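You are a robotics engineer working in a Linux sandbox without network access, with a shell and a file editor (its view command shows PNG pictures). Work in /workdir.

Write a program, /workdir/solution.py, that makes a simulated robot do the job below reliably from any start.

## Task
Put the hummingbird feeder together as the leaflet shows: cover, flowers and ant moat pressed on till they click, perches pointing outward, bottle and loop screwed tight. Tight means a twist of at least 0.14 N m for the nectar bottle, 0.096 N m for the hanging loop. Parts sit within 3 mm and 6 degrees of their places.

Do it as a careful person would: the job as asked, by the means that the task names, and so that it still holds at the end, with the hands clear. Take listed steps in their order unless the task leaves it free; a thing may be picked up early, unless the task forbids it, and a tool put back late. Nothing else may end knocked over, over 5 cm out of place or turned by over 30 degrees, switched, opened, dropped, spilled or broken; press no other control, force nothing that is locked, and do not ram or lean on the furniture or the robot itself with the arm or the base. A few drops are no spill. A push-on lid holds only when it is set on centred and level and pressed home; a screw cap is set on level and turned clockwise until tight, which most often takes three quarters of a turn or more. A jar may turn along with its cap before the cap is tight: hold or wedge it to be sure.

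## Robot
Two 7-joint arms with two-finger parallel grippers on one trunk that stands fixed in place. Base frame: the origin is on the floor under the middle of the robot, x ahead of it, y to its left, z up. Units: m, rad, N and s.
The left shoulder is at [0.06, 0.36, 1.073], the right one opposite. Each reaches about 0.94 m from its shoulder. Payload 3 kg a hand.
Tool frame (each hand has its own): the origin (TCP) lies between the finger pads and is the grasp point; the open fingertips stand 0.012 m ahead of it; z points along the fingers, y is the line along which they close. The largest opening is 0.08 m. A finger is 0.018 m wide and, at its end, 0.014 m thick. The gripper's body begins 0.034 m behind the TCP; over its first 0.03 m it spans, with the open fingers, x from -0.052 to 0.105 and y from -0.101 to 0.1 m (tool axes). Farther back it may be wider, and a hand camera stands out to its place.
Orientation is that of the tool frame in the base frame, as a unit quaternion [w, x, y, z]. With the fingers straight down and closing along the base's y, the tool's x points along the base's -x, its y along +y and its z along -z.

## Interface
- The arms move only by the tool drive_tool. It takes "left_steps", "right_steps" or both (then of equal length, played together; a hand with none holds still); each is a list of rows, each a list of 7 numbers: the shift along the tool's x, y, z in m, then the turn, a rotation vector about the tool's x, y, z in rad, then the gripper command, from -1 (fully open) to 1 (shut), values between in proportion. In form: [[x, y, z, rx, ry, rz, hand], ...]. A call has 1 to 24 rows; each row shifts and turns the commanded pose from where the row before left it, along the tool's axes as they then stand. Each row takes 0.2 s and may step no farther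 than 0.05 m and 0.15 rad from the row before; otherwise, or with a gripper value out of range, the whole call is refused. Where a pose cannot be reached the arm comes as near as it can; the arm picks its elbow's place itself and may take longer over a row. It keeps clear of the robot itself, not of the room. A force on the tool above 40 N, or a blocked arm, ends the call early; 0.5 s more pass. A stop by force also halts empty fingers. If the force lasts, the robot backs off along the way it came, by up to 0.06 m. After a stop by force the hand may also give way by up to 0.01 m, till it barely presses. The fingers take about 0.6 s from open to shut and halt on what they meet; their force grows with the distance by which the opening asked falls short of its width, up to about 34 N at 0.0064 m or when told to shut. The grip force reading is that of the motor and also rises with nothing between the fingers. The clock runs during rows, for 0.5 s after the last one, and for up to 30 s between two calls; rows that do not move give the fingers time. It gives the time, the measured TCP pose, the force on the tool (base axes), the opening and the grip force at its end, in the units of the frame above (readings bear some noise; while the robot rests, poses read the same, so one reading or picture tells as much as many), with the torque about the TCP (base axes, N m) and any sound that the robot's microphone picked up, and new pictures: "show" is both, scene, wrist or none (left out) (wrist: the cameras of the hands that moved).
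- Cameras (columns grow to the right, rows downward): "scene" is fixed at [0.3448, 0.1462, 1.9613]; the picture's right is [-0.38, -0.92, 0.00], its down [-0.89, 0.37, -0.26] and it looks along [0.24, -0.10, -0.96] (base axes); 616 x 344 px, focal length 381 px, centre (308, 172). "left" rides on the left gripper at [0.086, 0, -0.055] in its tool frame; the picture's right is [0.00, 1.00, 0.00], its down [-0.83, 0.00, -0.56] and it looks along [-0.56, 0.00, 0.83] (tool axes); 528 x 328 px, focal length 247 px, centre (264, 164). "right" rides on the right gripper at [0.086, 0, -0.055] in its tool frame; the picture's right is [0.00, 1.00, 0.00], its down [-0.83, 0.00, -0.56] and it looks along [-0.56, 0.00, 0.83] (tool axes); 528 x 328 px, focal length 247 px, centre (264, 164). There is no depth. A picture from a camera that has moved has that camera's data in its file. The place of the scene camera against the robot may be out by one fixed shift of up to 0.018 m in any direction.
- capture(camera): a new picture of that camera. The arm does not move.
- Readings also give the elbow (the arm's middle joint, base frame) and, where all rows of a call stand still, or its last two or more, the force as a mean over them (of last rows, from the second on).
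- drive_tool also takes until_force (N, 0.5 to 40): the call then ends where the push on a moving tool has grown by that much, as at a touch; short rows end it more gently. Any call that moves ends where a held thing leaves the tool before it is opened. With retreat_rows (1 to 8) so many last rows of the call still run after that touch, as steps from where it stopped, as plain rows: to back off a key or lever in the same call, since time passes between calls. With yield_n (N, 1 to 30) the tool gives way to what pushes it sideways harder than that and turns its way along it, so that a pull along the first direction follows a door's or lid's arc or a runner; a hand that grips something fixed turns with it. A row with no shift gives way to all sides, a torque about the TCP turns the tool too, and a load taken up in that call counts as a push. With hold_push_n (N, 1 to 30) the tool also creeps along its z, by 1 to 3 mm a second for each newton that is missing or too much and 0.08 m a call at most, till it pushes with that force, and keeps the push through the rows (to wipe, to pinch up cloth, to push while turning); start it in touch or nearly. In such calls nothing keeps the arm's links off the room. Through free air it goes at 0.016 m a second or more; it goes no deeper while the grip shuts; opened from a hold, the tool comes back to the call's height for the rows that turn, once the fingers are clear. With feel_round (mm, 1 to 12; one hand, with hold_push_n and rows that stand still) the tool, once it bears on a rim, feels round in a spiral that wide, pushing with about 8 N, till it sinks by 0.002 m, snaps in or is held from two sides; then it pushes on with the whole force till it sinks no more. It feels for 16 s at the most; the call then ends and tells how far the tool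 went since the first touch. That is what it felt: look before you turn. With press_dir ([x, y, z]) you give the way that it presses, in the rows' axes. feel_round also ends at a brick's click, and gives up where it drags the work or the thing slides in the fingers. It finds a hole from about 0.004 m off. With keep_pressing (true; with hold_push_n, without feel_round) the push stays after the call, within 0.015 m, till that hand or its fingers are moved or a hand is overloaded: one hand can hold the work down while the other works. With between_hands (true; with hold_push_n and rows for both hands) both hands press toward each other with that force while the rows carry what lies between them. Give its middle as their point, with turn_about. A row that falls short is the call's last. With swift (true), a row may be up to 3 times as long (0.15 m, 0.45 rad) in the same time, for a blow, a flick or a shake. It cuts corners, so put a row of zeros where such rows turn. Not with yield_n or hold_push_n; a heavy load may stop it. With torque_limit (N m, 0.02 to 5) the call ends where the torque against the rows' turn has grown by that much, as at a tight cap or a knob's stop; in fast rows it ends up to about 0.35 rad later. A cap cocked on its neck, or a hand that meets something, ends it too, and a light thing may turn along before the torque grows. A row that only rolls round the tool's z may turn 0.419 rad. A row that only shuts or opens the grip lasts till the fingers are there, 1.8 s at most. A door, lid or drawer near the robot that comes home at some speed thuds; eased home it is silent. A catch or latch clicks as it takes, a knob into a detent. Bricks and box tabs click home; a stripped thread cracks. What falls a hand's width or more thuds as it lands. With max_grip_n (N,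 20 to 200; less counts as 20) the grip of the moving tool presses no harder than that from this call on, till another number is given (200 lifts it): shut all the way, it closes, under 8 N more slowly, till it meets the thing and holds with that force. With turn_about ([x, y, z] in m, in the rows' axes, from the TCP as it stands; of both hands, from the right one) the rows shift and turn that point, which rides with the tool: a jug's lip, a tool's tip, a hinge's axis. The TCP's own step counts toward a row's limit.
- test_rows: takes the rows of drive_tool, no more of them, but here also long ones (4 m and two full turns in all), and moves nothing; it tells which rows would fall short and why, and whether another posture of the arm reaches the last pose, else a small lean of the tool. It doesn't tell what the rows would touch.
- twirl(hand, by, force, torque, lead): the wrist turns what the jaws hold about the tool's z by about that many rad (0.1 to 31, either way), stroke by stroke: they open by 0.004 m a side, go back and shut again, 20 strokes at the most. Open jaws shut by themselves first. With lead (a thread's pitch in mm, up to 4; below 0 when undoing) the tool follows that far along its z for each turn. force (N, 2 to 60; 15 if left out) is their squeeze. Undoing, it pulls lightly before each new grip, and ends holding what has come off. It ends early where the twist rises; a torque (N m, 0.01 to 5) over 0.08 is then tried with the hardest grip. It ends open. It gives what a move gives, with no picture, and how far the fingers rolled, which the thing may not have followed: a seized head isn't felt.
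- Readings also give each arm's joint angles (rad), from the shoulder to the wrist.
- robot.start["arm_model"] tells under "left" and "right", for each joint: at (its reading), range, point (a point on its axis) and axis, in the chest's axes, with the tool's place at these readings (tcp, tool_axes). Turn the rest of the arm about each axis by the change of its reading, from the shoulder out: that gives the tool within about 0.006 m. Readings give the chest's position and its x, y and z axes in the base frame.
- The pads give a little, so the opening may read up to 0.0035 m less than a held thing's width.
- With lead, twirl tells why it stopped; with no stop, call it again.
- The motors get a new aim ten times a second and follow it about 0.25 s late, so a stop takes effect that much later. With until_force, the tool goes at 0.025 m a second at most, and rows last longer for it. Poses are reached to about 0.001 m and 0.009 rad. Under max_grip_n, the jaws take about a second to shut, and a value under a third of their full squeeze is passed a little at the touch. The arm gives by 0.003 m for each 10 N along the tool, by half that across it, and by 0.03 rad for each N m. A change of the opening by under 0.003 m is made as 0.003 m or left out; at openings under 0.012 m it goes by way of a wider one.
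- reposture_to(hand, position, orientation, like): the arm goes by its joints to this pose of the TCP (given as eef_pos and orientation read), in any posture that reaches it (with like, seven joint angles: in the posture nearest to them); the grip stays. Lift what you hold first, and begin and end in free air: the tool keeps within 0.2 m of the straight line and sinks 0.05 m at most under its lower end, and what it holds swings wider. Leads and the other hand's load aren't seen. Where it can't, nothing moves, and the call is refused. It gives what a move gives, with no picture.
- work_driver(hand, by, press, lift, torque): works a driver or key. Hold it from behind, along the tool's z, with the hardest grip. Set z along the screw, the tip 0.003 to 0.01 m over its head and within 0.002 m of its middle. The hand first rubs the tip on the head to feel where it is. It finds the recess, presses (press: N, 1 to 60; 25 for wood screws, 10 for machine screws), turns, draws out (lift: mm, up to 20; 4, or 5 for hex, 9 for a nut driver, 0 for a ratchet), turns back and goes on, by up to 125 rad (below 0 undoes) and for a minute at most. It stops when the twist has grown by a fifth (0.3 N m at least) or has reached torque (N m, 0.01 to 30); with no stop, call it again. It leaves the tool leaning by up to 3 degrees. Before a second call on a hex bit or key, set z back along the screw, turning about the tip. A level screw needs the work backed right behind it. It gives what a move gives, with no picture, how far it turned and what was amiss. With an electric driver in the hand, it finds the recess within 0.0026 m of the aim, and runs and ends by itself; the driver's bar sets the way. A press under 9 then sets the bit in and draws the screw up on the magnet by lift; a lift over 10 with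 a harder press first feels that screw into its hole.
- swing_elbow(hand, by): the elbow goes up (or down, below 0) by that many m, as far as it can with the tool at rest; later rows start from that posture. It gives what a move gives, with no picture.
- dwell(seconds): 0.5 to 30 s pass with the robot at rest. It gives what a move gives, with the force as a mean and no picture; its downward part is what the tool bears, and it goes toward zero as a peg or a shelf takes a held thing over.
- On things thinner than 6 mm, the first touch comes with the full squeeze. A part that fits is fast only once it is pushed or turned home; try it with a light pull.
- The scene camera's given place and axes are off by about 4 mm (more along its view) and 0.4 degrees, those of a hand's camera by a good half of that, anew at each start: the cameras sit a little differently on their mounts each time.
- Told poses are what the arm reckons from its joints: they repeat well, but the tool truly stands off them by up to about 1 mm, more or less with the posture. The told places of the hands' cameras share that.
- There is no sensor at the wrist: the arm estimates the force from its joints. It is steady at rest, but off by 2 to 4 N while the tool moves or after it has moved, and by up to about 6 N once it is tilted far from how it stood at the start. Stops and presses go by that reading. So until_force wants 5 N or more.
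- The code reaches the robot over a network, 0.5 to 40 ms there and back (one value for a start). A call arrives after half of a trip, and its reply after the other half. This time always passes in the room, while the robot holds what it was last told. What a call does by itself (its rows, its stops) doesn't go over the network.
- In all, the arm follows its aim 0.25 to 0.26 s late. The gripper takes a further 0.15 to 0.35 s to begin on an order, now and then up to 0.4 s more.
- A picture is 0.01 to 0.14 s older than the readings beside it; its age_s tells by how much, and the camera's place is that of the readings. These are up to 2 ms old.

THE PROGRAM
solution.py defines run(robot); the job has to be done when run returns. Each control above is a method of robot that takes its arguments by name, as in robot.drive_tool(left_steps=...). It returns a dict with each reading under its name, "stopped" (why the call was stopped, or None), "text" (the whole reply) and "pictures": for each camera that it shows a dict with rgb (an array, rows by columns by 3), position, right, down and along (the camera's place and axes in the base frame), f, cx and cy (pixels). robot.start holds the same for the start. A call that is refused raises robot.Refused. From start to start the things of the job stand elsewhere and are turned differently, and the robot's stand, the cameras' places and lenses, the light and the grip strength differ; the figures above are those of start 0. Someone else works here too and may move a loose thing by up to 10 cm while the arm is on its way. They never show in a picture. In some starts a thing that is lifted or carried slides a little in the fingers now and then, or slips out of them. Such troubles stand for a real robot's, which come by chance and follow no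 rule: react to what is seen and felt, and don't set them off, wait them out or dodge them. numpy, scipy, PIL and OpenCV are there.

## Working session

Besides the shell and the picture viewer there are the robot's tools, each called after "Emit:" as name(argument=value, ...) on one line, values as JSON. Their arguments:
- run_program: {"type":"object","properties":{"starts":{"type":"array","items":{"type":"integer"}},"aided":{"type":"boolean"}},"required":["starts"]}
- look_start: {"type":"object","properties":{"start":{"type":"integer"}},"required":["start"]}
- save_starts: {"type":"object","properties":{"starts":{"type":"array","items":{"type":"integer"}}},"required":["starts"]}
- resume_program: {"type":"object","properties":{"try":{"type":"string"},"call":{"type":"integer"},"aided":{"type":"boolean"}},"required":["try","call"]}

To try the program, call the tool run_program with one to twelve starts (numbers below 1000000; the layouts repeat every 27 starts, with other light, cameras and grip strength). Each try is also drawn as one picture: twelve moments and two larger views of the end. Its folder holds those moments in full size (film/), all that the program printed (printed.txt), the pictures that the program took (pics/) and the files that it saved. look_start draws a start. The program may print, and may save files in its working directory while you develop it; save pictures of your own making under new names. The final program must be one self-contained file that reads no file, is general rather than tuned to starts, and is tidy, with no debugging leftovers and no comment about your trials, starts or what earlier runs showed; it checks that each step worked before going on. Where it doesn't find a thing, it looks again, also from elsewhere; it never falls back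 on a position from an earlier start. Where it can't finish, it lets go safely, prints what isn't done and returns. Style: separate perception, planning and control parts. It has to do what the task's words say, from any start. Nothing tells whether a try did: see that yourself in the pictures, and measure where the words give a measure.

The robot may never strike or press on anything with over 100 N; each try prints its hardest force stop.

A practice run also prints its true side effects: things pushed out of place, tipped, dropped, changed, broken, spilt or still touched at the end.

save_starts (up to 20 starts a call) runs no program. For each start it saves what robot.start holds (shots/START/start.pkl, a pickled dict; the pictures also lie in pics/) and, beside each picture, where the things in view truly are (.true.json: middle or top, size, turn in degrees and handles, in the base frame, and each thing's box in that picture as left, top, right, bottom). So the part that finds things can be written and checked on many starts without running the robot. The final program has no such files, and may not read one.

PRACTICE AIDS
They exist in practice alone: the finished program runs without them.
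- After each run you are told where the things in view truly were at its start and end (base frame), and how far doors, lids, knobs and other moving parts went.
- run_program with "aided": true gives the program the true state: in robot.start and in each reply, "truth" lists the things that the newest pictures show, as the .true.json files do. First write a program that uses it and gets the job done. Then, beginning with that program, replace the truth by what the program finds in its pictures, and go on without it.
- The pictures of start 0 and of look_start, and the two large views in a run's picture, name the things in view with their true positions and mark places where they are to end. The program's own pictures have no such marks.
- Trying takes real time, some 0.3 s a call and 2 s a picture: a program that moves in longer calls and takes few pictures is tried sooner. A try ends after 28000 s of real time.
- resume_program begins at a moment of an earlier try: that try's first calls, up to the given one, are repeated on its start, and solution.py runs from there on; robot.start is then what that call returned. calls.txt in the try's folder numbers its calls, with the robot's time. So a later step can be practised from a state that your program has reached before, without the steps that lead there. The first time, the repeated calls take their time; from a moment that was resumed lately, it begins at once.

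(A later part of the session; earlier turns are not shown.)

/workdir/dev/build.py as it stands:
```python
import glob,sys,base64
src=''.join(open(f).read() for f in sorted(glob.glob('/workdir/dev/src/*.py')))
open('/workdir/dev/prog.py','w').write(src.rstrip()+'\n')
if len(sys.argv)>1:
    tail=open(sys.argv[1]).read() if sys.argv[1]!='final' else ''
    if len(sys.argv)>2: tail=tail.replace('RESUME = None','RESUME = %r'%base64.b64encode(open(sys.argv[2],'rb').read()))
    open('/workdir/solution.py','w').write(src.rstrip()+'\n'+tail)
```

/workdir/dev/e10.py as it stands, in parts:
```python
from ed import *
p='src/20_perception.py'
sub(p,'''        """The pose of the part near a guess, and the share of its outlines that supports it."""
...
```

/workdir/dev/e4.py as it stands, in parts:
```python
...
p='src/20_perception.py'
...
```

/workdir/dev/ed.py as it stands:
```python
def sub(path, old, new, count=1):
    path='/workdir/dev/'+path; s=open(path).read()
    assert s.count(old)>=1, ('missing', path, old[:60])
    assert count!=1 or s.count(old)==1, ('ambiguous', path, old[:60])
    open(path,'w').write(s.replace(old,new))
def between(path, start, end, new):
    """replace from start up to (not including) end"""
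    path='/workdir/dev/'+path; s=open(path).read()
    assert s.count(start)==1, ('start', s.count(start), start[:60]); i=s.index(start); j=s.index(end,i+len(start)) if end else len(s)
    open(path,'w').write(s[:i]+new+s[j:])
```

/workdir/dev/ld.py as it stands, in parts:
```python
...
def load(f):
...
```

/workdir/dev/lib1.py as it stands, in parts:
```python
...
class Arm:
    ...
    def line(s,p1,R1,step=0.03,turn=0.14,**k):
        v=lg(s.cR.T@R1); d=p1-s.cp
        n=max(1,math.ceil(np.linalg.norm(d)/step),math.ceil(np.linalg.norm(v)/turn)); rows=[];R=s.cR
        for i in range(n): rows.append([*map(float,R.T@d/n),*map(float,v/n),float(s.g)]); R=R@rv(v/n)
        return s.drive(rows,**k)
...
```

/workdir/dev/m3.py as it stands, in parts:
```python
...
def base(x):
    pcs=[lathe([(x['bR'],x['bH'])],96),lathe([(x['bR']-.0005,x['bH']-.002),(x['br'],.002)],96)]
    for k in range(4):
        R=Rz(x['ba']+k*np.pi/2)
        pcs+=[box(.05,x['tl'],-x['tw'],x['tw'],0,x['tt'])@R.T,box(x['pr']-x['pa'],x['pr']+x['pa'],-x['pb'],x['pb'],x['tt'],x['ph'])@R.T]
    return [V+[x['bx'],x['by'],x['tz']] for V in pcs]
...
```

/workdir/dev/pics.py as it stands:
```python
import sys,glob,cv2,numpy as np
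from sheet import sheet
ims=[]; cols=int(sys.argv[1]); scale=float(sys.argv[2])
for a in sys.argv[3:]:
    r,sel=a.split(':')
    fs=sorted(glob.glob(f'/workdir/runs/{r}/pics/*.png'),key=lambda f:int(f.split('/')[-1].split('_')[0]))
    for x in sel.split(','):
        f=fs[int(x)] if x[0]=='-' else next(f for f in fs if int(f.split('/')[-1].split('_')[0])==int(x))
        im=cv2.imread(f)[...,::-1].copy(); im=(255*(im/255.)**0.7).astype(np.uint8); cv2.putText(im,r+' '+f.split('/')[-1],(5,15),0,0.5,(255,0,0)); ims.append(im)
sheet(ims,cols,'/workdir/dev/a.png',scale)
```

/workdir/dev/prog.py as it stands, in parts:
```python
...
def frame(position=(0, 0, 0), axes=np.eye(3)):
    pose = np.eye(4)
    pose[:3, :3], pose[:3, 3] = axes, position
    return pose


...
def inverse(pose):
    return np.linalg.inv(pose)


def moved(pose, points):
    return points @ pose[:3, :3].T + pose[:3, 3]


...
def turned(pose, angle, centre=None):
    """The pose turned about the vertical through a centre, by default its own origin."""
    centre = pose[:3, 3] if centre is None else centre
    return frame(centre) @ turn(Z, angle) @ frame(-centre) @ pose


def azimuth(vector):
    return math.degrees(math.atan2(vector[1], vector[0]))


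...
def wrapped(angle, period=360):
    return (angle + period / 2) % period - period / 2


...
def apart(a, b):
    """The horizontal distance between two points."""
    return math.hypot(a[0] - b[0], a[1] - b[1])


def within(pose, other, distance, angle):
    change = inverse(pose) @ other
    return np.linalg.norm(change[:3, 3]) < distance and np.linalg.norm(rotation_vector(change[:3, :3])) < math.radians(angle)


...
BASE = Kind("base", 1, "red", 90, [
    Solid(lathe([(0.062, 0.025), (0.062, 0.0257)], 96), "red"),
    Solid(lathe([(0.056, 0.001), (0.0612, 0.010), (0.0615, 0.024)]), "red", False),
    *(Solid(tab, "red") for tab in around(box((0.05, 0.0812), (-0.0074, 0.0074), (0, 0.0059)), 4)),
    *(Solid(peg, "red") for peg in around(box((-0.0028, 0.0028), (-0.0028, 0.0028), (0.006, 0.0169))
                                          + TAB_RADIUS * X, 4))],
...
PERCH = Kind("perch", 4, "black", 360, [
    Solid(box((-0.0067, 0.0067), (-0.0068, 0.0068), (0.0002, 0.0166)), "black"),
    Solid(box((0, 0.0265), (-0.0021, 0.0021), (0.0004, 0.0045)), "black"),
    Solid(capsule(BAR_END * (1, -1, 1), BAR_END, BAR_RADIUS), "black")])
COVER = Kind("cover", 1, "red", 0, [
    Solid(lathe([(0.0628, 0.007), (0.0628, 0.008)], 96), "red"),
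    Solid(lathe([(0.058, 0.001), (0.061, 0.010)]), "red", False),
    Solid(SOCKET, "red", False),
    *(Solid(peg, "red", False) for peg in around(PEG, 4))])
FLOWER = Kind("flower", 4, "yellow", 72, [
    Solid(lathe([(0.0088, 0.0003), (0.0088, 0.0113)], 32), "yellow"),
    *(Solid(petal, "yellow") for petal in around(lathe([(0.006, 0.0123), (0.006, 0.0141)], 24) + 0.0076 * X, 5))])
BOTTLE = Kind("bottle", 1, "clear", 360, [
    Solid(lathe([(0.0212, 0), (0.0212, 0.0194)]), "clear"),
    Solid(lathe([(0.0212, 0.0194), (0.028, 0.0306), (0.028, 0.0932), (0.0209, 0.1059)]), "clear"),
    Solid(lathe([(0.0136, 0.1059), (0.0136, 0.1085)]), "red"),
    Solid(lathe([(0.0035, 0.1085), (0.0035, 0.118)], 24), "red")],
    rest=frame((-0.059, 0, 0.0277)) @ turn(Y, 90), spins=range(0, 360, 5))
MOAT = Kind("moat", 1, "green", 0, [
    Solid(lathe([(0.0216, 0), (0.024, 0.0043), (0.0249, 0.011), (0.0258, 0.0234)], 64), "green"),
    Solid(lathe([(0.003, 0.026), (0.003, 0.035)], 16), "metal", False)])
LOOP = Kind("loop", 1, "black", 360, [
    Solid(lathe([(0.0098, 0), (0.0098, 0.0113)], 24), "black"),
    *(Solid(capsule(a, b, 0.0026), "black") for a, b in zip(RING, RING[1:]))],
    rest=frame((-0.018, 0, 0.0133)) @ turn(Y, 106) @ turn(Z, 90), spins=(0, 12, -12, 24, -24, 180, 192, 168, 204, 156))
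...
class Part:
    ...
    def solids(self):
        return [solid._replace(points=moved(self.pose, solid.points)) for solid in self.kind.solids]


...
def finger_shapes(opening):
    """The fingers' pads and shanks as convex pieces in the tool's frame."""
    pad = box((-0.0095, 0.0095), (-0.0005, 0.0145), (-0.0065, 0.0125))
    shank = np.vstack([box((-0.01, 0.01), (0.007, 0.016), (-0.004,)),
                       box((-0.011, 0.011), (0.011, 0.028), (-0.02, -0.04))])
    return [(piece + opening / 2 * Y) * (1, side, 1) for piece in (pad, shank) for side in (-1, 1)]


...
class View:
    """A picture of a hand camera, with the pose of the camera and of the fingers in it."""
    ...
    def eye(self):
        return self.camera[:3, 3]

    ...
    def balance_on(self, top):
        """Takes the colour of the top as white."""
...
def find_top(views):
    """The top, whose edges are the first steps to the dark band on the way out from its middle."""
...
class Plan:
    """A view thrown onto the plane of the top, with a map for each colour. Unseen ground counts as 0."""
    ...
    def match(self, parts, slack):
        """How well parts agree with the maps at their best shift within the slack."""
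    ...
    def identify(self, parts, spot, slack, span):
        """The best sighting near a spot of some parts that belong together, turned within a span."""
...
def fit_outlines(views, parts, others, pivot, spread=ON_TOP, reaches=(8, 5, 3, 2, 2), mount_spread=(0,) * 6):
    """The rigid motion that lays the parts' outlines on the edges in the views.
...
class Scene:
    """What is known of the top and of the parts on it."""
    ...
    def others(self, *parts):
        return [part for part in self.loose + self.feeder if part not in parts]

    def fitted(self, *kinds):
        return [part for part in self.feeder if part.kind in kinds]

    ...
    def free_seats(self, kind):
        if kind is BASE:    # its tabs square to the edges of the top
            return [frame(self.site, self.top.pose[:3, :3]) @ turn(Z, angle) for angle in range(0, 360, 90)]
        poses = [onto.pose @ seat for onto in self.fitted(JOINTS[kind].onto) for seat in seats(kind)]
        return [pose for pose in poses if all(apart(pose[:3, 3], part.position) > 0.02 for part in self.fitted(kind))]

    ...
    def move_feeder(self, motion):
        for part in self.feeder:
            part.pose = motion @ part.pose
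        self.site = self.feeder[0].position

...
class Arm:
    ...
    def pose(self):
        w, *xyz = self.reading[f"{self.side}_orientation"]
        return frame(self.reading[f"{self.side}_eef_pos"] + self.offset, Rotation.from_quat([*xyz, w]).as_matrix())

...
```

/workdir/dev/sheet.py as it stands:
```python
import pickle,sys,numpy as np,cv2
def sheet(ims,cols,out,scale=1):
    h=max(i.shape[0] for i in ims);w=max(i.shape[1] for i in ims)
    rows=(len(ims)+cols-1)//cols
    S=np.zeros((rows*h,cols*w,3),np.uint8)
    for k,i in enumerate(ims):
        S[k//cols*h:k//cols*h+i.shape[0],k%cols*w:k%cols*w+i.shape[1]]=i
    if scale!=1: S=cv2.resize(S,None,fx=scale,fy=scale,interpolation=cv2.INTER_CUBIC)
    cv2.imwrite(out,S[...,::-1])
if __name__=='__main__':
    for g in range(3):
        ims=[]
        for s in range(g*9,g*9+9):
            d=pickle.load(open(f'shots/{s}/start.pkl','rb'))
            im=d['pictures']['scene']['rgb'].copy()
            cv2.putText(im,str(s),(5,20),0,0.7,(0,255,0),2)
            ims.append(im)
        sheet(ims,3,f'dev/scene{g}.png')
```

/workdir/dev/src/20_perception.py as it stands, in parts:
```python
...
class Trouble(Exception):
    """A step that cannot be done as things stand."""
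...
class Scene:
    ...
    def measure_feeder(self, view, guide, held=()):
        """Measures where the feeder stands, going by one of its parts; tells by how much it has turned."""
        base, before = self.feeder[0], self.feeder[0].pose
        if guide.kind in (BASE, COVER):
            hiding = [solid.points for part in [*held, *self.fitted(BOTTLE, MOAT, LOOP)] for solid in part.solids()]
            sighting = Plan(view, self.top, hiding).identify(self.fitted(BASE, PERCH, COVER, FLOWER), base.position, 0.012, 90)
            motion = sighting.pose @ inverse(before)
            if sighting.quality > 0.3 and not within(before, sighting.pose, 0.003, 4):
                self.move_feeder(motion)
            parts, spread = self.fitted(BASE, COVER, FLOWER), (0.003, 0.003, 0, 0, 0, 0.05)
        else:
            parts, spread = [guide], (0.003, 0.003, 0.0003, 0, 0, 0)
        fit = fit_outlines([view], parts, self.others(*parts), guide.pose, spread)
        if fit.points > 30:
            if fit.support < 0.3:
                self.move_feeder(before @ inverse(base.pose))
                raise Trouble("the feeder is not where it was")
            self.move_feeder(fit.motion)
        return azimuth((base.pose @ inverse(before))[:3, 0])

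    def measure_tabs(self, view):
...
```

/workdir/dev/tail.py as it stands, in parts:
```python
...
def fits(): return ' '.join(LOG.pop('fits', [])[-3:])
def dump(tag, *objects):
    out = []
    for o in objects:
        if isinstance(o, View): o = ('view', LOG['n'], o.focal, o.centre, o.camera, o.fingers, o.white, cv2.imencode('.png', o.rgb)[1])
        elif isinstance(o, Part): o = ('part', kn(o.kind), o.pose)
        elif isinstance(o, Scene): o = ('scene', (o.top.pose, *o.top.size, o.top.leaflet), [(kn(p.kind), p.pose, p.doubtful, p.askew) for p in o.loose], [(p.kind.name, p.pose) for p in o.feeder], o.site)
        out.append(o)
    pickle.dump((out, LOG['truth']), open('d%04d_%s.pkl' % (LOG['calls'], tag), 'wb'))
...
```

```bash
cd /workdir/dev; for d in ../runs/*; do n=$(ls $d | grep -c _feeder.pkl); [ $n -gt 0 ] && echo -n "$(basename $d):$n "; done; echo
cat > t112.py <<'E'
from ld import *
import json, prog
CAM=frame((0.086,0,-0.055),Rotation.from_matrix(np.c_[[0,1,0],[-0.8266,0,-0.5629],[-0.5629,0,0.8266]]).as_matrix())
def view(n,run='051_start112',w=0.08,top=None):
    f=glob.glob(f'../runs/{run}/pics/{n:03d}_*.json')[0]
    d=json.load(open(f)); rgb=cv2.imread(f[:-4]+'png')[...,::-1].copy()
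    axes=Rotation.from_matrix(np.c_[d['right'],d['down'],d['along']]).as_matrix(); cam=frame(d['position'],axes)
    tool=cam@inverse(CAM)
    v=View(rgb,d['f'],(d['cx'],d['cy']),cam,[moved(tool,s) for s in finger_shapes(w)])
    if top: v.balance_on(top)
    return v
def numbers(run): return sorted(int(f.split('/')[-1].split('_')[0]) for f in glob.glob(f'../runs/{run}/pics/*.json') if not f.split('/')[-1].startswith('000'))
if __name__=='__main__':
    ns=numbers('051_start112'); top=find_top([view(n) for n in ns[:8]]); print(top.height)
    pickle.dump((top.pose,*top.size,top.leaflet),open('top112.pkl','wb'))
    s=Scene(top); base=Part(BASE,frame((0.713,-0.004,0))@BASE.rest); base.pose[2,3]=top.height; s.feeder=[base]; s.site=base.position
    print(BASE.rest.round(3))
    for n,w in ((280,0.08),(292,0.012),(303,0.03),(315,0.012),(326,0.03),(338,0.012),(347,0.03),(377,0.012),(388,0.03)):
        v=view(n,w=w,top=top)
        if n in (303,326):
            a={303:180,326:-90}[n]; seat=min(s.free_seats(PERCH),key=lambda p:abs(wrapped(azimuth(p[:3,3]-base.position)-a))); s.feeder.append(Part(PERCH,seat))
        plan=Plan(v,top); sg=plan.identify(s.feeder,base.position,0.012,90)
        print(n,'coarse yaw %.1f q %.2f'%(azimuth(sg.pose[:3,0]),sg.quality),[int(plan.match([Part(p.kind,turned(p.pose,a,base.position)) for p in s.feeder],0.012).score) for a in range(-40,41,10)])
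        for a in (0,-30):
            parts=[Part(p.kind,turned(p.pose,a,base.position)) for p in s.feeder]
            fit=fit_outlines([v],parts[:1],parts[1:],parts[0].pose,(0.003,0.003,0,0,0,0.05)); print('    fit',a,'%.3f %d'%(fit.support,fit.points),(fit.motion@parts[0].pose)[:3,3].round(4),'%.1f'%azimuth((fit.motion@parts[0].pose)[:3,0]))
            if a==0: m=fit.motion
        s.move_feeder(m)
E
OMP_NUM_THREADS=1 python t112.py
```

```text
024_start0:32 025_start0:27 026_start1:20 026_start2:52 026_start3:25 026_start4:42 030_start11:52 030_start12:51 030_start13:50 030_start3:55 030_start4:20 030_start6:65 030_start7:52 030_start9:51 033_start12:14 035_start0:58 035_start1:59 035_start10:8 035_start14:40 035_start15:61 035_start16:58 035_start17:15 035_start18:62 035_start4:60 035_start5:1 035_start8:59 037_start2:5 038_start10:2 039_start0:48 040_start0:17 041_start10:63 041_start14:67 041_start17:43 041_start19:63 041_start20:67 041_start21:67 041_start22:65 041_start24:67 041_start25:65 041_start26:66 041_start5:42 041_start7:68 042_start0:70 042_start1:68 042_start11:66 042_start17:65 042_start26:64 042_start3:63 042_start4:67 042_start5:46 042_start6:75 042_start8:65 042_start9:67 043_start2:68 043_start27:80 043_start30:88 043_start31:102 043_start32:73 043_start33:84 043_start39:74 043_start40:78 043_start42:71 043_start43:76 043_start45:67 043_start50:77 044_start55:82 044_start61:66 044_start64:81 044_start68:81 044_start71:69 044_start73:79 044_start74:75 044_start75:70 044_start76:69 044_start78:40 044_start79:73 044_start80:84 047_start107:108 050_start107:46 
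0.8820000000000003
[[1. 0. 0. 0.]
 [0. 1. 0. 0.]
 [0. 0. 1. 0.]
 [0. 0. 0. 1.]]
280 coarse yaw 0.0 q 0.90 [6330, 6307, 6313, 6488, 7201, 6642, 6340, 6370, 6361]
    fit 0 0.066 316 [ 0.7128 -0.0036  0.882 ] -0.7
    fit -30 0.069 317 [ 0.712  -0.0052  0.882 ] -27.3
292 coarse yaw -0.7 q 0.94 [4499, 4504, 4487, 4475, 4769, 4486, 4443, 4454, 4460]
    fit 0 0.158 190 [0.7099 0.0019 0.882 ] 5.6
    fit -30 0.093 182 [0.7079 0.0018 0.882 ] -30.0
303 coarse yaw 0.6 q 0.97 [4768, 4854, 4890, 5029, 5022, 4869, 4814, 4723, 4693]
    fit 0 0.083 181 [0.7081 0.0029 0.882 ] 5.2
    fit -30 0.062 146 [0.7073 0.0021 0.882 ] -24.2
315 coarse yaw 0.2 q 0.97 [4795, 4799, 4808, 4939, 4958, 4746, 4699, 4617, 4556]
    fit 0 0.422 218 [0.7026 0.009  0.882 ] 1.4
    fit -30 0.041 196 [0.7093 0.0031 0.882 ] -24.8
326 coarse yaw 1.4 q 0.97 [4847, 4841, 4840, 5003, 5539, 4933, 4767, 4700, 4619]
    fit 0 0.631 160 [0.7025 0.0081 0.882 ] 1.5
    fit -30 0.371 159 [0.7011 0.0075 0.882 ] -27.8
338 coarse yaw -1.0 q 0.94 [4623, 4626, 4638, 4616, 4739, 4418, 4338, 4342, 4358]
    fit 0 0.469 143 [0.7029 0.0086 0.882 ] 1.1
    fit -30 0.310 158 [0.7033 0.0087 0.882 ] -29.8
347 coarse yaw -1.4 q 0.95 [5712, 5597, 5529, 5715, 6012, 5527, 5474, 5500, 5509]
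    fit 0 0.512 125 [0.704  0.0087 0.882 ] 0.6
    fit -30 0.245 159 [0.7032 0.0073 0.882 ] -27.2
377 coarse yaw 0.6 q 0.40 [824, 944, 1054, 1478, 2049, 1521, 1176, 1089, 864]
    fit 0 0.399 228 [0.7018 0.008  0.882 ] 1.4
    fit -30 0.305 197 [0.7008 0.0044 0.882 ] -30.0
388 coarse yaw 1.4 q 0.82 [3836, 3886, 4036, 4349, 4725, 4339, 3984, 4053, 4137]
    fit 0 0.432 183 [0.7026 0.0049 0.882 ] 0.9
    fit -30 0.399 168 [0.7032 0.0037 0.882 ] -28.1
```

```bash
cd /workdir/dev; cat > mf.py <<'E'
from ld import *
import sys
from multiprocessing import Pool
def one(f):
    try:
        (s,v,g,*held),T=load(f)
    except Exception as e: return None
    if g.kind not in (BASE,COVER): return None
    tb=[t for t in T if 'base' in t['name']]
    base=s.feeder[0]; before=base.pose
    hiding=[solid.points for part in [*held,*s.fitted(BOTTLE,MOAT,LOOP)] for solid in part.solids()]
    sg=Plan(v,s.top,hiding).identify(s.fitted(BASE,PERCH,COVER,FLOWER),base.position,0.012,90)
    if not(sg.quality>0.3 and not within(before,sg.pose,0.003,4)): return (f,None)
    out=[]
    for m in (np.eye(4),frame((sg.pose-before)[:3,3]),sg.pose@inverse(before)):
        s.move_feeder(m); parts=s.fitted(BASE,COVER,FLOWER)
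        fit=fit_outlines([v],parts,s.others(*parts),g.pose,(0.003,0.003,0,0,0,0.05))
        p=(fit.motion if fit.points>30 else np.eye(4))@base.pose
        e=(apart(p[:3,3],np.array(tb[0]['centre']))*1e3,wrapped(azimuth(p[:3,0])-tb[0]['yaw'],90)) if tb else (np.nan,np.nan)
        out.append((fit.support,fit.points,*e,wrapped(azimuth(p[:3,0])-azimuth(before[:3,0]))))
        s.move_feeder(inverse(m))
    return (f,out,len(s.feeder),sg.quality,azimuth((sg.pose@inverse(before))[:3,0]),apart(sg.pose[:3,3],before[:3,3]))
if __name__=='__main__':
    fs=sorted(glob.glob('../runs/04[234]_start*/d*_feeder.pkl'))
    with Pool(2) as p: R=[r for r in p.map(one,fs,chunksize=10) if r]
    pickle.dump(R,open('mf.pkl','wb')); print(len(fs),len(R),sum(r[1] is not None for r in R))
E
OMP_NUM_THREADS=1 timeout 570 python mf.py
```

```text
2523 2357 206
```

```bash
cd /workdir/dev; python - <<'E'
import glob,json,numpy as np
fs=sorted(glob.glob('/workdir/runs/051_start112/pics/*.json'),key=lambda f:int(f.split('/')[-1].split('_')[0]))
for f in fs:
    n=int(f.split('/')[-1].split('_')[0])
    if n>272: break
    j=json.load(open(f))
    print(f.split('/')[-1][:-5],' '.join('%.2f'%v for v in j['position']),end=' | ')
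E
echo; cat src/40_control.py
```

```text
000_left 0.54 0.26 1.27 | 000_scene 0.10 1.18 2.09 | 000_right 0.48 -0.25 1.21 | 002_left 0.39 0.40 1.23 | 004_left 0.57 0.40 1.27 | 007_left 0.57 0.15 1.27 | 009_left 0.39 0.15 1.23 | 013_right 0.40 -0.40 1.23 | 015_right 0.57 -0.40 1.27 | 017_right 0.57 -0.15 1.27 | 020_right 0.39 -0.15 1.23 | 023_right 0.64 0.14 1.03 | 025_right 0.59 0.20 0.98 | 028_right 0.59 -0.01 1.11 | 030_right 0.74 0.05 1.11 | 033_right 0.77 -0.07 0.96 | 035_right 0.80 0.10 1.03 | 038_right 0.67 -0.03 1.02 | 057_right 0.65 -0.34 1.00 | 060_right 0.92 -0.24 1.07 | 078_left 0.39 0.40 1.23 | 080_left 0.57 0.40 1.27 | 083_left 0.57 0.15 1.27 | 085_left 0.39 0.15 1.23 | 088_right 0.39 -0.40 1.23 | 091_right 0.57 -0.40 1.27 | 093_right 0.57 -0.15 1.27 | 095_right 0.39 -0.15 1.23 | 098_right 0.74 -0.01 0.98 | 100_right 0.71 -0.18 1.07 | 102_right 0.84 -0.27 0.97 | 106_right 0.91 -0.12 1.06 | 110_right 0.77 -0.21 1.01 | 126_left 0.39 0.40 1.23 | 128_left 0.57 0.40 1.27 | 130_left 0.57 0.15 1.27 | 132_left 0.39 0.15 1.23 | 136_right 0.40 -0.40 1.23 | 138_right 0.57 -0.40 1.27 | 140_right 0.57 -0.15 1.27 | 142_right 0.39 -0.15 1.23 | 145_right 0.74 -0.01 1.04 | 147_right 0.72 -0.00 0.98 | 149_right 0.69 -0.17 1.07 | 151_right 0.82 -0.26 0.97 | 155_right 0.93 -0.11 1.05 | 158_right 0.69 -0.02 1.03 | 161_right 0.61 -0.15 1.11 | 163_right 0.75 -0.14 1.11 | 165_right 0.84 -0.09 1.03 | 167_right 0.84 -0.12 1.03 | 196_left 0.39 0.40 1.23 | 198_left 0.57 0.40 1.27 | 200_left 0.57 0.15 1.27 | 203_left 0.40 0.15 1.23 | 206_right 0.39 -0.40 1.23 | 208_right 0.57 -0.40 1.27 | 210_right 0.57 -0.15 1.27 | 212_right 0.39 -0.15 1.23 | 215_right 0.70 -0.02 1.03 | 217_right 0.61 -0.15 1.11 | 219_right 0.75 -0.14 1.11 | 221_right 0.84 -0.09 1.03 | 225_right 0.67 -0.10 1.03 | 241_right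 0.64 -0.43 1.01 | 243_right 0.78 -0.20 1.03 | 260_right 0.73 -0.11 1.00 | 264_left 0.64 -0.06 1.03 | 267_left 0.60 -0.12 1.01 | 269_left 0.57 0.08 1.11 | 271_left 0.63 0.05 1.10 | 
# ======================================================================================
# Control
# ======================================================================================

class Arm:
    """One arm with its gripper and its camera."""

    GIVE = 0.0003       # along the tool, for each newton
    STILL = [0.0] * 6

    def __init__(self, robot, side):
        self.robot, self.side, self.reach = robot, side, Reach(robot.start, side)
        self.reading = robot.start
        self.opening = FULL_OPENING     # as asked of the gripper
        self.clicked = False            # whether a click was heard since this was last cleared
        self.calibrated = False
        self.mount = np.eye(4)          # the camera's true pose in its told frame
        self.offset = np.zeros(3)       # from told positions to those of the scene

    @property
    def pose(self):
        w, *xyz = self.reading[f"{self.side}_orientation"]
        return frame(self.reading[f"{self.side}_eef_pos"] + self.offset, Rotation.from_quat([*xyz, w]).as_matrix())

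    @property
    def width(self):
        return self.reading[f"{self.side}_width"]

    @property
    def bearing(self):
        """The upward force on the tool."""
        return self.reading[f"{self.side}_wrist_force"][2]

    def look(self, top=None):
        picture = self.robot.capture(camera=self.side)["pictures"][self.side]
        axes = Rotation.from_matrix(np.c_[picture["right"], picture["down"], picture["along"]]).as_matrix()
        view = View(picture["rgb"], picture["f"], (picture["cx"], picture["cy"]),
                    frame(picture["position"] + self.offset, axes) @ self.mount,
                    [moved(self.pose, shape) for shape in finger_shapes(self.width)])
        if top:
            view.balance_on(top)
        return view

    def play(self, steps, openings=None, **options):
        """Runs steps of the tool, each with an opening of the fingers; tells why they were stopped, if they were."""
        rows = [[*map(float, step), float(np.clip(1 - 2 * opening / FULL_OPENING, -1, 1))]
                for step, opening in zip(steps, openings or itertools.repeat(self.opening))]
        for k in range(0, len(rows), 24):
            try:
                self.reading = self.robot.drive_tool(**{f"{self.side}_steps": rows[k:k + 24]}, **options)
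            except self.robot.Refused as refusal:
                raise Trouble(f"a move was refused: {refusal}") from refusal
            self.clicked |= "snap" in self.reading["text"]
            if stop := self.reading["stopped"]:
                if "left the tool" in stop:
                    raise Trouble(f"a part has slipped out of the {self.side} hand")
                return stop
        return None

    def steps(self, path, length=0.049):
        steps = []
        for start, goal in itertools.pairwise([self.pose, *path]):
            change = inverse(start) @ goal
            shift, spin = change[:3, 3], rotation_vector(change[:3, :3])
            count = math.ceil(max(np.linalg.norm(shift) / length, np.linalg.norm(spin) / 0.148, 1))
            steps += [[*shift @ rotation(spin * k / count) / count, *spin / count] for k in range(count)]
        return steps

    def follow(self, path, exact=False):
        """Goes through free air along poses, and corrects what is left at the last."""
        goal, tolerance = path[-1], (0.0003, 0.25) if exact else (0.003, 1.5)
        for _ in range(4):
            if stop := self.play(self.steps(path)):
                raise Trouble(f"the {self.side} arm was stopped: {stop}")
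            path = [goal]
            if within(self.pose, goal, *tolerance):
                return
        if not within(self.pose, goal, 0.003, 1.5):
            self.reach.shunned.append(goal)
            raise Trouble(f"the {self.side} arm falls short of its goal")

    def lift_elbow(self):
        """Brings the elbow back up if it has wandered aside."""
        pose = self.pose
        if np.linalg.norm(self.reach.posture(pose[:3, 3], pose[:3, 2]).elbow - self.reading[f"{self.side}_elbow"]) > 0.07:
            with contextlib.suppress(self.robot.Refused):
                self.reading = self.robot.swing_elbow(hand=self.side, by=0.3)

    def unwind(self):
        """Takes the arm back to its first posture if its shoulder has wound up."""
        first, now = (reading[f"{self.side}_joint angles"] for reading in (self.robot.start, self.reading))
        if abs(now[0] - first[0]) > 1.2:
            with contextlib.suppress(self.robot.Refused):
                self.reading = self.robot.reposture_to(
                    hand=self.side, position=list(self.reading[f"{self.side}_eef_pos"]),
                    orientation=list(self.reading[f"{self.side}_orientation"]), like=[*first[:6], now[6]])

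    def feel(self, goal, force, length=0.0015):
        """Goes slowly toward a pose till the push has grown by a force; tells how far short of it the tool is."""
        way = unit(goal[:3, 3] - self.pose[:3, 3])
        self.play(self.steps([goal], length), until_force=force)
        return (goal[:3, 3] - self.pose[:3, 3]) @ way

    def press(self, height, force):
        """Pushes straight down with a force, for the tool to end at a height; tells how far over it the tool is."""
        pose = self.pose
        self.feel(raised(pose, height - pose[2, 3] - self.GIVE * (force + 4)), force, 0.001)
        return self.pose[2, 3] - height

    def search(self):
        """Feels round in a spiral, pressing down, till a part that bears on a rim sinks in."""
        self.play([self.STILL] * 2, hold_push_n=10, feel_round=3, press_dir=(-self.pose[2, :3]).tolist())

    def slide(self, shift, pressing):
        """Moves slowly sideways, pressing down or not."""
        steps = self.steps([shifted(self.pose, shift)], 0.004)
        if pressing:
            self.play([self.STILL] * 3 + steps, hold_push_n=8, press_dir=(-self.pose[2, :3]).tolist())
        else:
            self.play(steps, until_force=12)

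    def set_opening(self, opening):
        self.opening = opening
        self.play([self.STILL])

    def close(self, width, opening):
        """Closes the fingers in small steps, so that they meet a thing of some width gently, and on to an opening."""
        openings = [*np.arange(self.opening - 0.0035, max(width - 0.005, opening + 0.003, 0.012), -0.0035), opening]
        self.opening = opening
        self.play([self.STILL] * len(openings), openings)

    def grip(self, width):
        """Shuts the fingers on a thing; tells whether it has about this width."""
        self.close(width, 0)
        return self.holds(width)

    def holds(self, width):
        return max(width - 0.007, 0.0008) < self.width < width + 0.003

    def screw(self, angle, press):
        """Turns clockwise about the tool's axis while pressing along it."""
        count = math.ceil(max(angle / 11, 4))
        turning = [[0, 0, 0, 0, 0, math.radians(angle) / count]] * count
        if stop := self.play([self.STILL] * 4 + turning, hold_push_n=press):
            raise Trouble(f"the {self.side} arm was stopped: {stop}")

    def unhand(self, opening, press):
        """Lets go after a pressing turn, and takes back what the press has wound up."""
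        self.set_opening(opening)
        self.play([[0, 0, -2 * self.GIVE * press - 0.004, 0, 0, 0]])
```

```bash
cd /workdir/dev; cat > mf2.py <<'E'
import pickle,numpy as np
R=[r for r in pickle.load(open('mf.pkl','rb')) if r[1] is not None]
def bad(o): return o[2]>2 or abs(o[3])>4
def good(o): return not bad(o)
print('n',len(R),'bad: prior',sum(bad(r[1][0]) for r in R),'shift',sum(bad(r[1][1]) for r in R),'sight',sum(bad(r[1][2]) for r in R))
for m in (0,0.03,0.06):
    ch=[max(range(3),key=lambda k:r[1][k][0]-m*(k==2)) for r in R]; print(m,'best-support bad',sum(bad(r[1][k]) for r,k in zip(R,ch)))
    ch=[max((0,2),key=lambda k:r[1][k][0]-m*(k==2)) for r in R]; print(m,'two-way bad',sum(bad(r[1][k]) for r,k in zip(R,ch)))
for r in R:
    k=max((0,2),key=lambda k:r[1][k][0])
    if bad(r[1][2]) or bad(r[1][k]):
        print(r[0][8:-11],r[2],'q%.2f turn %.0f sh %.1f'%(r[3],r[4],r[5]*1e3),' | '.join('%.2f/%d e%.1f y%.1f t%.0f'%o for o in r[1]))
E
python mf2.py | head -70
```

```text
n 206 bad: prior 40 shift 45 sight 29
0 best-support bad 28
0 two-way bad 28
0.03 best-support bad 28
0.03 two-way bad 27
0.06 best-support bad 28
0.06 two-way bad 27
042_start1/d0110 2 q0.93 turn -0 sh 3.6 0.94/315 e4.1 y0.0 t-0 | 0.88/334 e4.1 y0.0 t-0 | 0.88/334 e4.1 y0.0 t-0
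042_start1/d0183 4 q0.96 turn 0 sh 3.1 0.90/161 e2.2 y-0.5 t-1 | 0.95/152 e2.1 y-0.6 t-1 | 0.95/152 e2.1 y-0.6 t-1
042_start11/d0142 1 q0.97 turn -0 sh 4.2 0.87/367 e2.7 y-0.1 t0 | 0.87/367 e2.8 y-0.1 t0 | 0.87/367 e2.8 y-0.1 t0
042_start11/d0682 13 q0.70 turn -0 sh 3.3 0.63/201 e2.6 y-0.2 t0 | 0.65/187 e2.8 y-0.2 t-0 | 0.65/187 e2.8 y-0.2 t-0
042_start26/d0163 2 q0.89 turn 0 sh 4.2 0.88/316 e4.1 y0.0 t-0 | 0.89/327 e4.1 y-0.1 t-0 | 0.89/327 e4.1 y-0.1 t-0
042_start4/d0116 1 q0.95 turn -0 sh 4.7 0.86/369 e3.1 y-0.1 t0 | 0.85/369 e3.1 y-0.1 t0 | 0.85/369 e3.1 y-0.1 t0
042_start4/d0173 3 q0.84 turn -45 sh 0.3 0.86/103 e1.2 y0.2 t0 | 0.86/103 e1.2 y0.2 t0 | 0.44/143 e1.2 y45.0 t-45
042_start6/d0858 13 q0.69 turn 2 sh 3.2 0.74/205 e4.5 y-0.9 t0 | 0.75/197 e4.6 y-1.0 t0 | 0.72/206 e4.5 y-0.7 t1
042_start9/d0127 1 q0.89 turn -0 sh 3.1 0.77/371 e2.6 y-0.6 t-0 | 0.77/371 e2.6 y-0.6 t-0 | 0.77/371 e2.6 y-0.6 t-0
043_start2/d0132 2 q0.91 turn 0 sh 6.0 0.95/333 e5.3 y-0.8 t-0 | 0.96/333 e5.3 y-0.8 t-0 | 0.96/333 e5.3 y-0.8 t-0
043_start2/d0198 3 q0.87 turn -5 sh 4.0 0.59/182 e2.8 y-0.1 t-6 | 0.59/187 e3.0 y-0.3 t-6 | 0.66/168 e2.7 y0.0 t-6
043_start30/d0160 3 q0.43 turn -0 sh 4.1 0.54/200 e5.2 y-0.8 t-1 | 0.52/201 e5.3 y-0.8 t-1 | 0.52/201 e5.3 y-0.8 t-1
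043_start30/d0206 4 q0.49 turn 0 sh 3.4 0.58/166 e2.3 y0.2 t2 | 0.59/175 e2.3 y-0.2 t1 | 0.59/175 e2.3 y-0.2 t1
043_start31/d0261 4 q0.51 turn 0 sh 3.4 0.56/82 e1.1 y0.2 t1 | 0.58/81 e3.2 y-1.3 t-1 | 0.58/81 e3.2 y-1.3 t-1
043_start31/d0353 8 q0.84 turn 3 sh 3.0 0.57/371 e2.5 y-1.4 t2 | 0.56/375 e2.5 y-1.4 t2 | 0.56/374 e2.5 y-1.4 t2
043_start31/d0363 9 q0.78 turn 2 sh 3.5 0.49/432 e2.1 y-2.2 t1 | 0.47/449 e2.1 y-2.3 t1 | 0.47/451 e2.1 y-2.3 t1
043_start31/d0431 11 q0.65 turn 0 sh 3.9 0.75/258 e5.0 y-1.5 t0 | 0.72/279 e5.0 y-1.5 t0 | 0.72/279 e5.0 y-1.5 t0
043_start31/d0678 13 q0.40 turn -0 sh 4.4 0.65/201 e2.1 y-2.5 t-0 | 0.66/197 e2.1 y-2.4 t-0 | 0.66/197 e2.1 y-2.4 t-0
043_start40/d0082 1 q0.41 turn 0 sh 4.1 0.70/204 e2.1 y-0.1 t0 | 0.68/203 e2.1 y-0.1 t0 | 0.68/203 e2.1 y-0.1 t0
043_start43/d0663 13 q0.70 turn -7 sh 1.6 0.78/361 e2.0 y-0.6 t-8 | 0.77/360 e2.0 y-0.6 t-8 | 0.84/334 e2.0 y-0.8 t-8
043_start43/d0690 13 q0.54 turn 0 sh 4.7 0.68/143 e2.7 y-0.7 t-0 | 0.64/164 e2.8 y-0.6 t-0 | 0.64/164 e2.8 y-0.6 t-0
044_start61/d0090 1 q0.96 turn 0 sh 6.0 0.99/368 e4.7 y-0.3 t-0 | 0.99/368 e4.7 y-0.3 t-0 | 0.99/368 e4.7 y-0.3 t-0
044_start68/d0074 1 q0.90 turn -3 sh 4.1 0.67/341 e3.2 y-0.6 t-3 | 0.67/341 e3.2 y-0.6 t-3 | 0.67/341 e3.2 y-0.6 t-3
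044_start68/d0092 1 q0.87 turn 0 sh 4.2 0.37/371 e3.2 y0.0 t1 | 0.36/372 e3.2 y-0.0 t1 | 0.36/372 e3.2 y-0.0 t1
044_start73/d0279 4 q0.89 turn -0 sh 3.3 0.45/147 e2.1 y1.1 t0 | 0.38/138 e2.5 y-0.7 t-1 | 0.38/138 e2.5 y-0.7 t-1
044_start74/d0167 2 q0.89 turn -0 sh 3.3 0.63/336 e2.3 y0.2 t-0 | 0.63/334 e2.3 y0.2 t-0 | 0.63/334 e2.3 y0.2 t-0
044_start75/d0090 1 q0.96 turn -0 sh 5.2 0.92/364 e4.3 y0.4 t-0 | 0.92/364 e4.3 y0.4 t-0 | 0.92/364 e4.3 y0.4 t-0
044_start78/d0130 2 q0.95 turn -0 sh 3.9 0.86/340 e3.0 y-0.5 t-0 | 0.86/335 e3.0 y-0.5 t-0 | 0.86/335 e3.0 y-0.5 t-0
044_start80/d0132 2 q0.92 turn -0 sh 6.3 0.81/319 e4.6 y-0.3 t-0 | 0.82/319 e4.6 y-0.3 t-0 | 0.82/319 e4.6 y-0.3 t-0
```

```bash
cd /workdir/dev; python pics.py 3 0.85 051_start112:60,93,106,110,140,155,167,210,221,225,241,260; sed -n 55,75p ../runs/051_start112/calls.txt | tr '\n' ';'; echo;  sed -n 98,122p ../runs/051_start112/calls.txt | tr '\n' ';'; echo; sed -n 150,186p ../runs/051_start112/calls.txt | tr '\n' ';'
```

```text
55 93.7 s drive_tool;56 94.6 s drive_tool;57 97.2 s drive_tool;58 98.7 s drive_tool;59 99.7 s drive_tool;60 100.6 s drive_tool;61 106.0 s drive_tool;62 108.5 s drive_tool;63 109.5 s drive_tool;64 109.5 s capture;65 111.1 s drive_tool;66 111.1 s capture;67 113.6 s drive_tool;68 113.7 s capture;69 116.0 s drive_tool;70 116.0 s capture;71 118.2 s drive_tool;72 119.1 s drive_tool;73 119.1 s capture;74 120.7 s drive_tool;75 120.7 s capture;
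98 163.3 s drive_tool;99 164.8 s drive_tool;100 166.4 s drive_tool;101 167.3 s drive_tool;102 168.4 s drive_tool;103 171.7 s drive_tool;104 172.7 s drive_tool;105 172.7 s capture;106 174.4 s drive_tool;107 174.4 s capture;108 176.2 s drive_tool;109 176.2 s capture;110 178.0 s drive_tool;111 178.0 s capture;112 180.0 s drive_tool;113 181.1 s drive_tool;114 181.2 s capture;115 182.7 s drive_tool;116 182.8 s capture;117 184.5 s drive_tool;118 184.6 s capture;119 186.3 s drive_tool;120 186.3 s capture;121 193.9 s drive_tool;122 193.9 s capture;
150 245.7 s drive_tool;151 251.0 s drive_tool;152 256.3 s drive_tool;153 257.0 s drive_tool;154 257.8 s drive_tool;155 259.1 s drive_tool;156 260.5 s drive_tool;157 262.1 s drive_tool;158 262.8 s drive_tool;159 268.7 s drive_tool;160 271.4 s drive_tool;161 274.6 s drive_tool;162 275.7 s drive_tool;163 276.6 s drive_tool;164 281.9 s drive_tool;165 282.9 s swing_elbow;166 284.6 s drive_tool;167 284.6 s capture;168 286.3 s drive_tool;169 286.3 s capture;170 288.2 s drive_tool;171 288.3 s capture;172 290.6 s drive_tool;173 290.6 s capture;174 292.7 s drive_tool;175 293.7 s drive_tool;176 293.7 s capture;177 296.0 s drive_tool;178 296.1 s capture;179 297.9 s drive_tool;180 297.9 s capture;181 300.2 s drive_tool;182 300.2 s capture;183 307.6 s drive_tool;184 307.6 s capture;185 311.1 s drive_tool;186 311.2 s capture;
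```

View /workdir/dev/a.png

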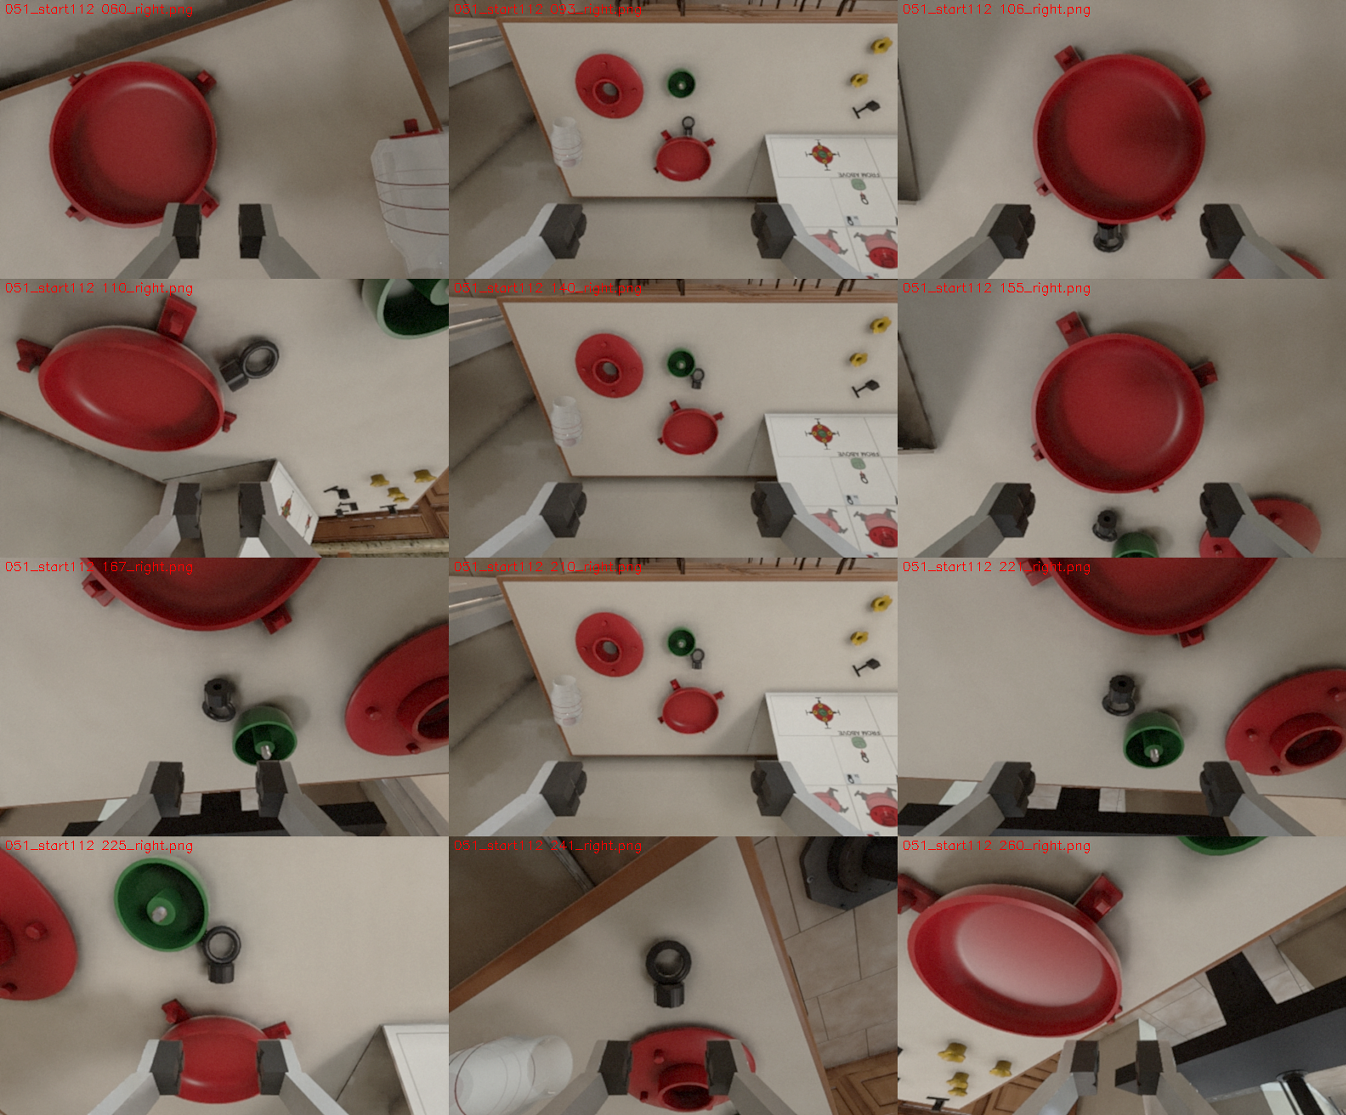

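```bash
cd /workdir/dev; python - <<'E'
from ed import sub
sub('src/20_perception.py','''        base, before = self.feeder[0], self.feeder[0].pose
        if guide.kind in (BASE, COVER):
''','''        base, before, guesses = self.feeder[0], self.feeder[0].pose, [np.eye(4)]
        if guide.kind in (BASE, COVER):
''')
sub('src/20_perception.py','''            motion = sighting.pose @ inverse(before)
            if sighting.quality > 0.3 and not within(before, sighting.pose, 0.003, 4):
                self.move_feeder(motion)
''','''            if sighting.quality > 0.3 and not within(before, sighting.pose, 0.003, 4):
                guesses += [frame((sighting.pose - before)[:3, 3]), sighting.pose @ inverse(before)]
''')
sub('src/20_perception.py','''        fit = fit_outlines([view], parts, self.others(*parts), guide.pose, spread)
        if fit.points > 30:
            if fit.support < 0.3:
                self.move_feeder(before @ inverse(base.pose))
                raise Trouble("the feeder is not where it was")
            self.move_feeder(fit.motion)
        return azimuth((base.pose @ inverse(before))[:3, 0])
''','''        fits = []
        for guess in guesses:       # where few tabs show, only the outlines tell a true turn from a seeming one
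            self.move_feeder(guess)
            fits.append(fit_outlines([view], parts, self.others(*parts), guide.pose, spread))
            self.move_feeder(inverse(guess))
        fit, guess = max(zip(fits, guesses), key=lambda item: item[0].support)
        if fit.points > 30:
            if fit.support < 0.3:
                raise Trouble("the feeder is not where it was")
            self.move_feeder(fit.motion @ guess)
        return azimuth((base.pose @ inverse(before))[:3, 0])
''')
E
python build.py; cat > mf3.py <<'E'
import pickle,numpy as np
R=[r for r in pickle.load(open('mf.pkl','rb')) if r[1] is not None]
print('few points',[(r[0][8:-11],[o[1] for o in r[1]]) for r in R if min(o[1] for o in r[1])<=60])
for r in R:
    k=max(range(3),key=lambda k:r[1][k][0]); a,b=r[1][k],r[1][2]
    if abs(a[4]-b[4])>1.5 or abs(a[2]-b[2])>0.7: print(r[0][8:-11],r[2],k,'q%.2f turn %.0f sh %.1f'%(r[3],r[4],r[5]*1e3),' | '.join('%.2f/%d e%.1f y%.1f t%.0f'%o for o in r[1]))
E
python mf3.py
cat > ../solution.py <<'E'
def run(robot):
    print([line[:300] for line in robot.start["text"].split("\n") if "stop" in line])
E
```

```text
few points []
042_start4/d0173 3 0 q0.84 turn -45 sh 0.3 0.86/103 e1.2 y0.2 t0 | 0.86/103 e1.2 y0.2 t0 | 0.44/143 e1.2 y45.0 t-45
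043_start42/d0495 5 1 q0.81 turn 2 sh 7.3 0.98/91 e0.4 y-1.5 t0 | 1.00/88 e0.4 y-2.1 t-0 | 1.00/88 e0.4 y0.9 t3
044_start73/d0279 4 0 q0.89 turn -0 sh 3.3 0.45/147 e2.1 y1.1 t0 | 0.38/138 e2.5 y-0.7 t-1 | 0.38/138 e2.5 y-0.7 t-1
```

Emit:
resume_program(try="051_start112", call=163)

```text
start 112: the program ran to its end; ended at 277 s after 0 calls; force stops 0; side effects: none; picture: runs/052_start112/film.png
truly, at the start (base frame, m): feeder base middle [0.947, -0.181, 0.898], turned -153.0 degrees; feeder perch middle [0.762, 0.234, 0.893], turned -45.0 degrees; feeder perch middle [0.766, 0.424, 0.893], turned 102.0 degrees; feeder perch middle [0.748, 0.357, 0.893], turned -11.0 degrees; feeder perch middle [0.659, 0.435, 0.893], turned -70.0 degrees; feeder cover middle [0.715, 0.07, 0.898], turned -64.0 degrees; feeder flower middle [0.645, 0.195, 0.892], turned 130.0 degrees; feeder flower middle [0.702, 0.188, 0.892], turned -121.0 degrees; feeder flower middle [0.671, 0.275, 0.892], turned 170.0 degrees; feeder flower middle [0.657, 0.321, 0.892], turned 88.0 degrees; nectar bottle middle [0.837, -0.369, 0.913], turned 170.0 degrees; ant moat middle [0.707, -0.133, 0.902], turned -5.0 degrees; hanging loop middle [0.798, -0.116, 0.893], turned -90.0 degrees; feeder leaflet middle [0.92, 0.26, 1.018], turned -90.0 degrees; gift tag drawer middle [0.758, -0.193, 0.754], slid to 0.0 (shut 0.0, open 0.28)
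truly, at the end (base frame, m): feeder base middle [0.865, -0.11, 0.898], turned -152.0 degrees; feeder perch middle [0.762, 0.234, 0.893], turned -45.0 degrees; feeder perch middle [0.766, 0.424, 0.893], turned 102.0 degrees; feeder perch middle [0.748, 0.357, 0.893], turned -11.0 degrees; feeder perch middle [0.659, 0.435, 0.893], turned -70.0 degrees; feeder cover middle [0.721, -0.265, 0.898], turned -90.0 degrees; feeder flower middle [0.645, 0.195, 0.892], turned 130.0 degrees; feeder flower middle [0.702, 0.188, 0.892], turned -121.0 degrees; feeder flower middle [0.671, 0.275, 0.892], turned 170.0 degrees; feeder flower middle [0.657, 0.321, 0.892], turned 88.0 degrees; ant moat middle [0.707, -0.133, 0.902], turned -5.0 degrees; hanging loop middle [0.742, -0.101, 0.893], turned -94.0 degrees; gift tag drawer middle [0.758, -0.193, 0.754], slid to 0.0 (shut 0.0, open 0.28); streamer drawer middle [0.758, -0.193, 0.602], slid to 0.0 (shut 0.0, open 0.28); feeder leaflet middle [0.92, 0.26, 1.018], turned -90.0 degrees; ribbon drawer middle [0.758, 0.253, 0.754], slid to 0.0 (shut 0.0, open 0.28)
truly, parts that move: gift tag drawer slides from 0 (shut) to 280 (open) mm: 0 at the start, 0 to 0 on the way, 0 at the end; ribbon drawer slides from 0 (shut) to 280 (open) mm: 0 at the start, 0 to 0 on the way, 0 at the end; streamer drawer slides from 0 (shut) to 280 (open) mm: 0 at the start, 0 to 0 on the way, 0 at the end
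[]
```

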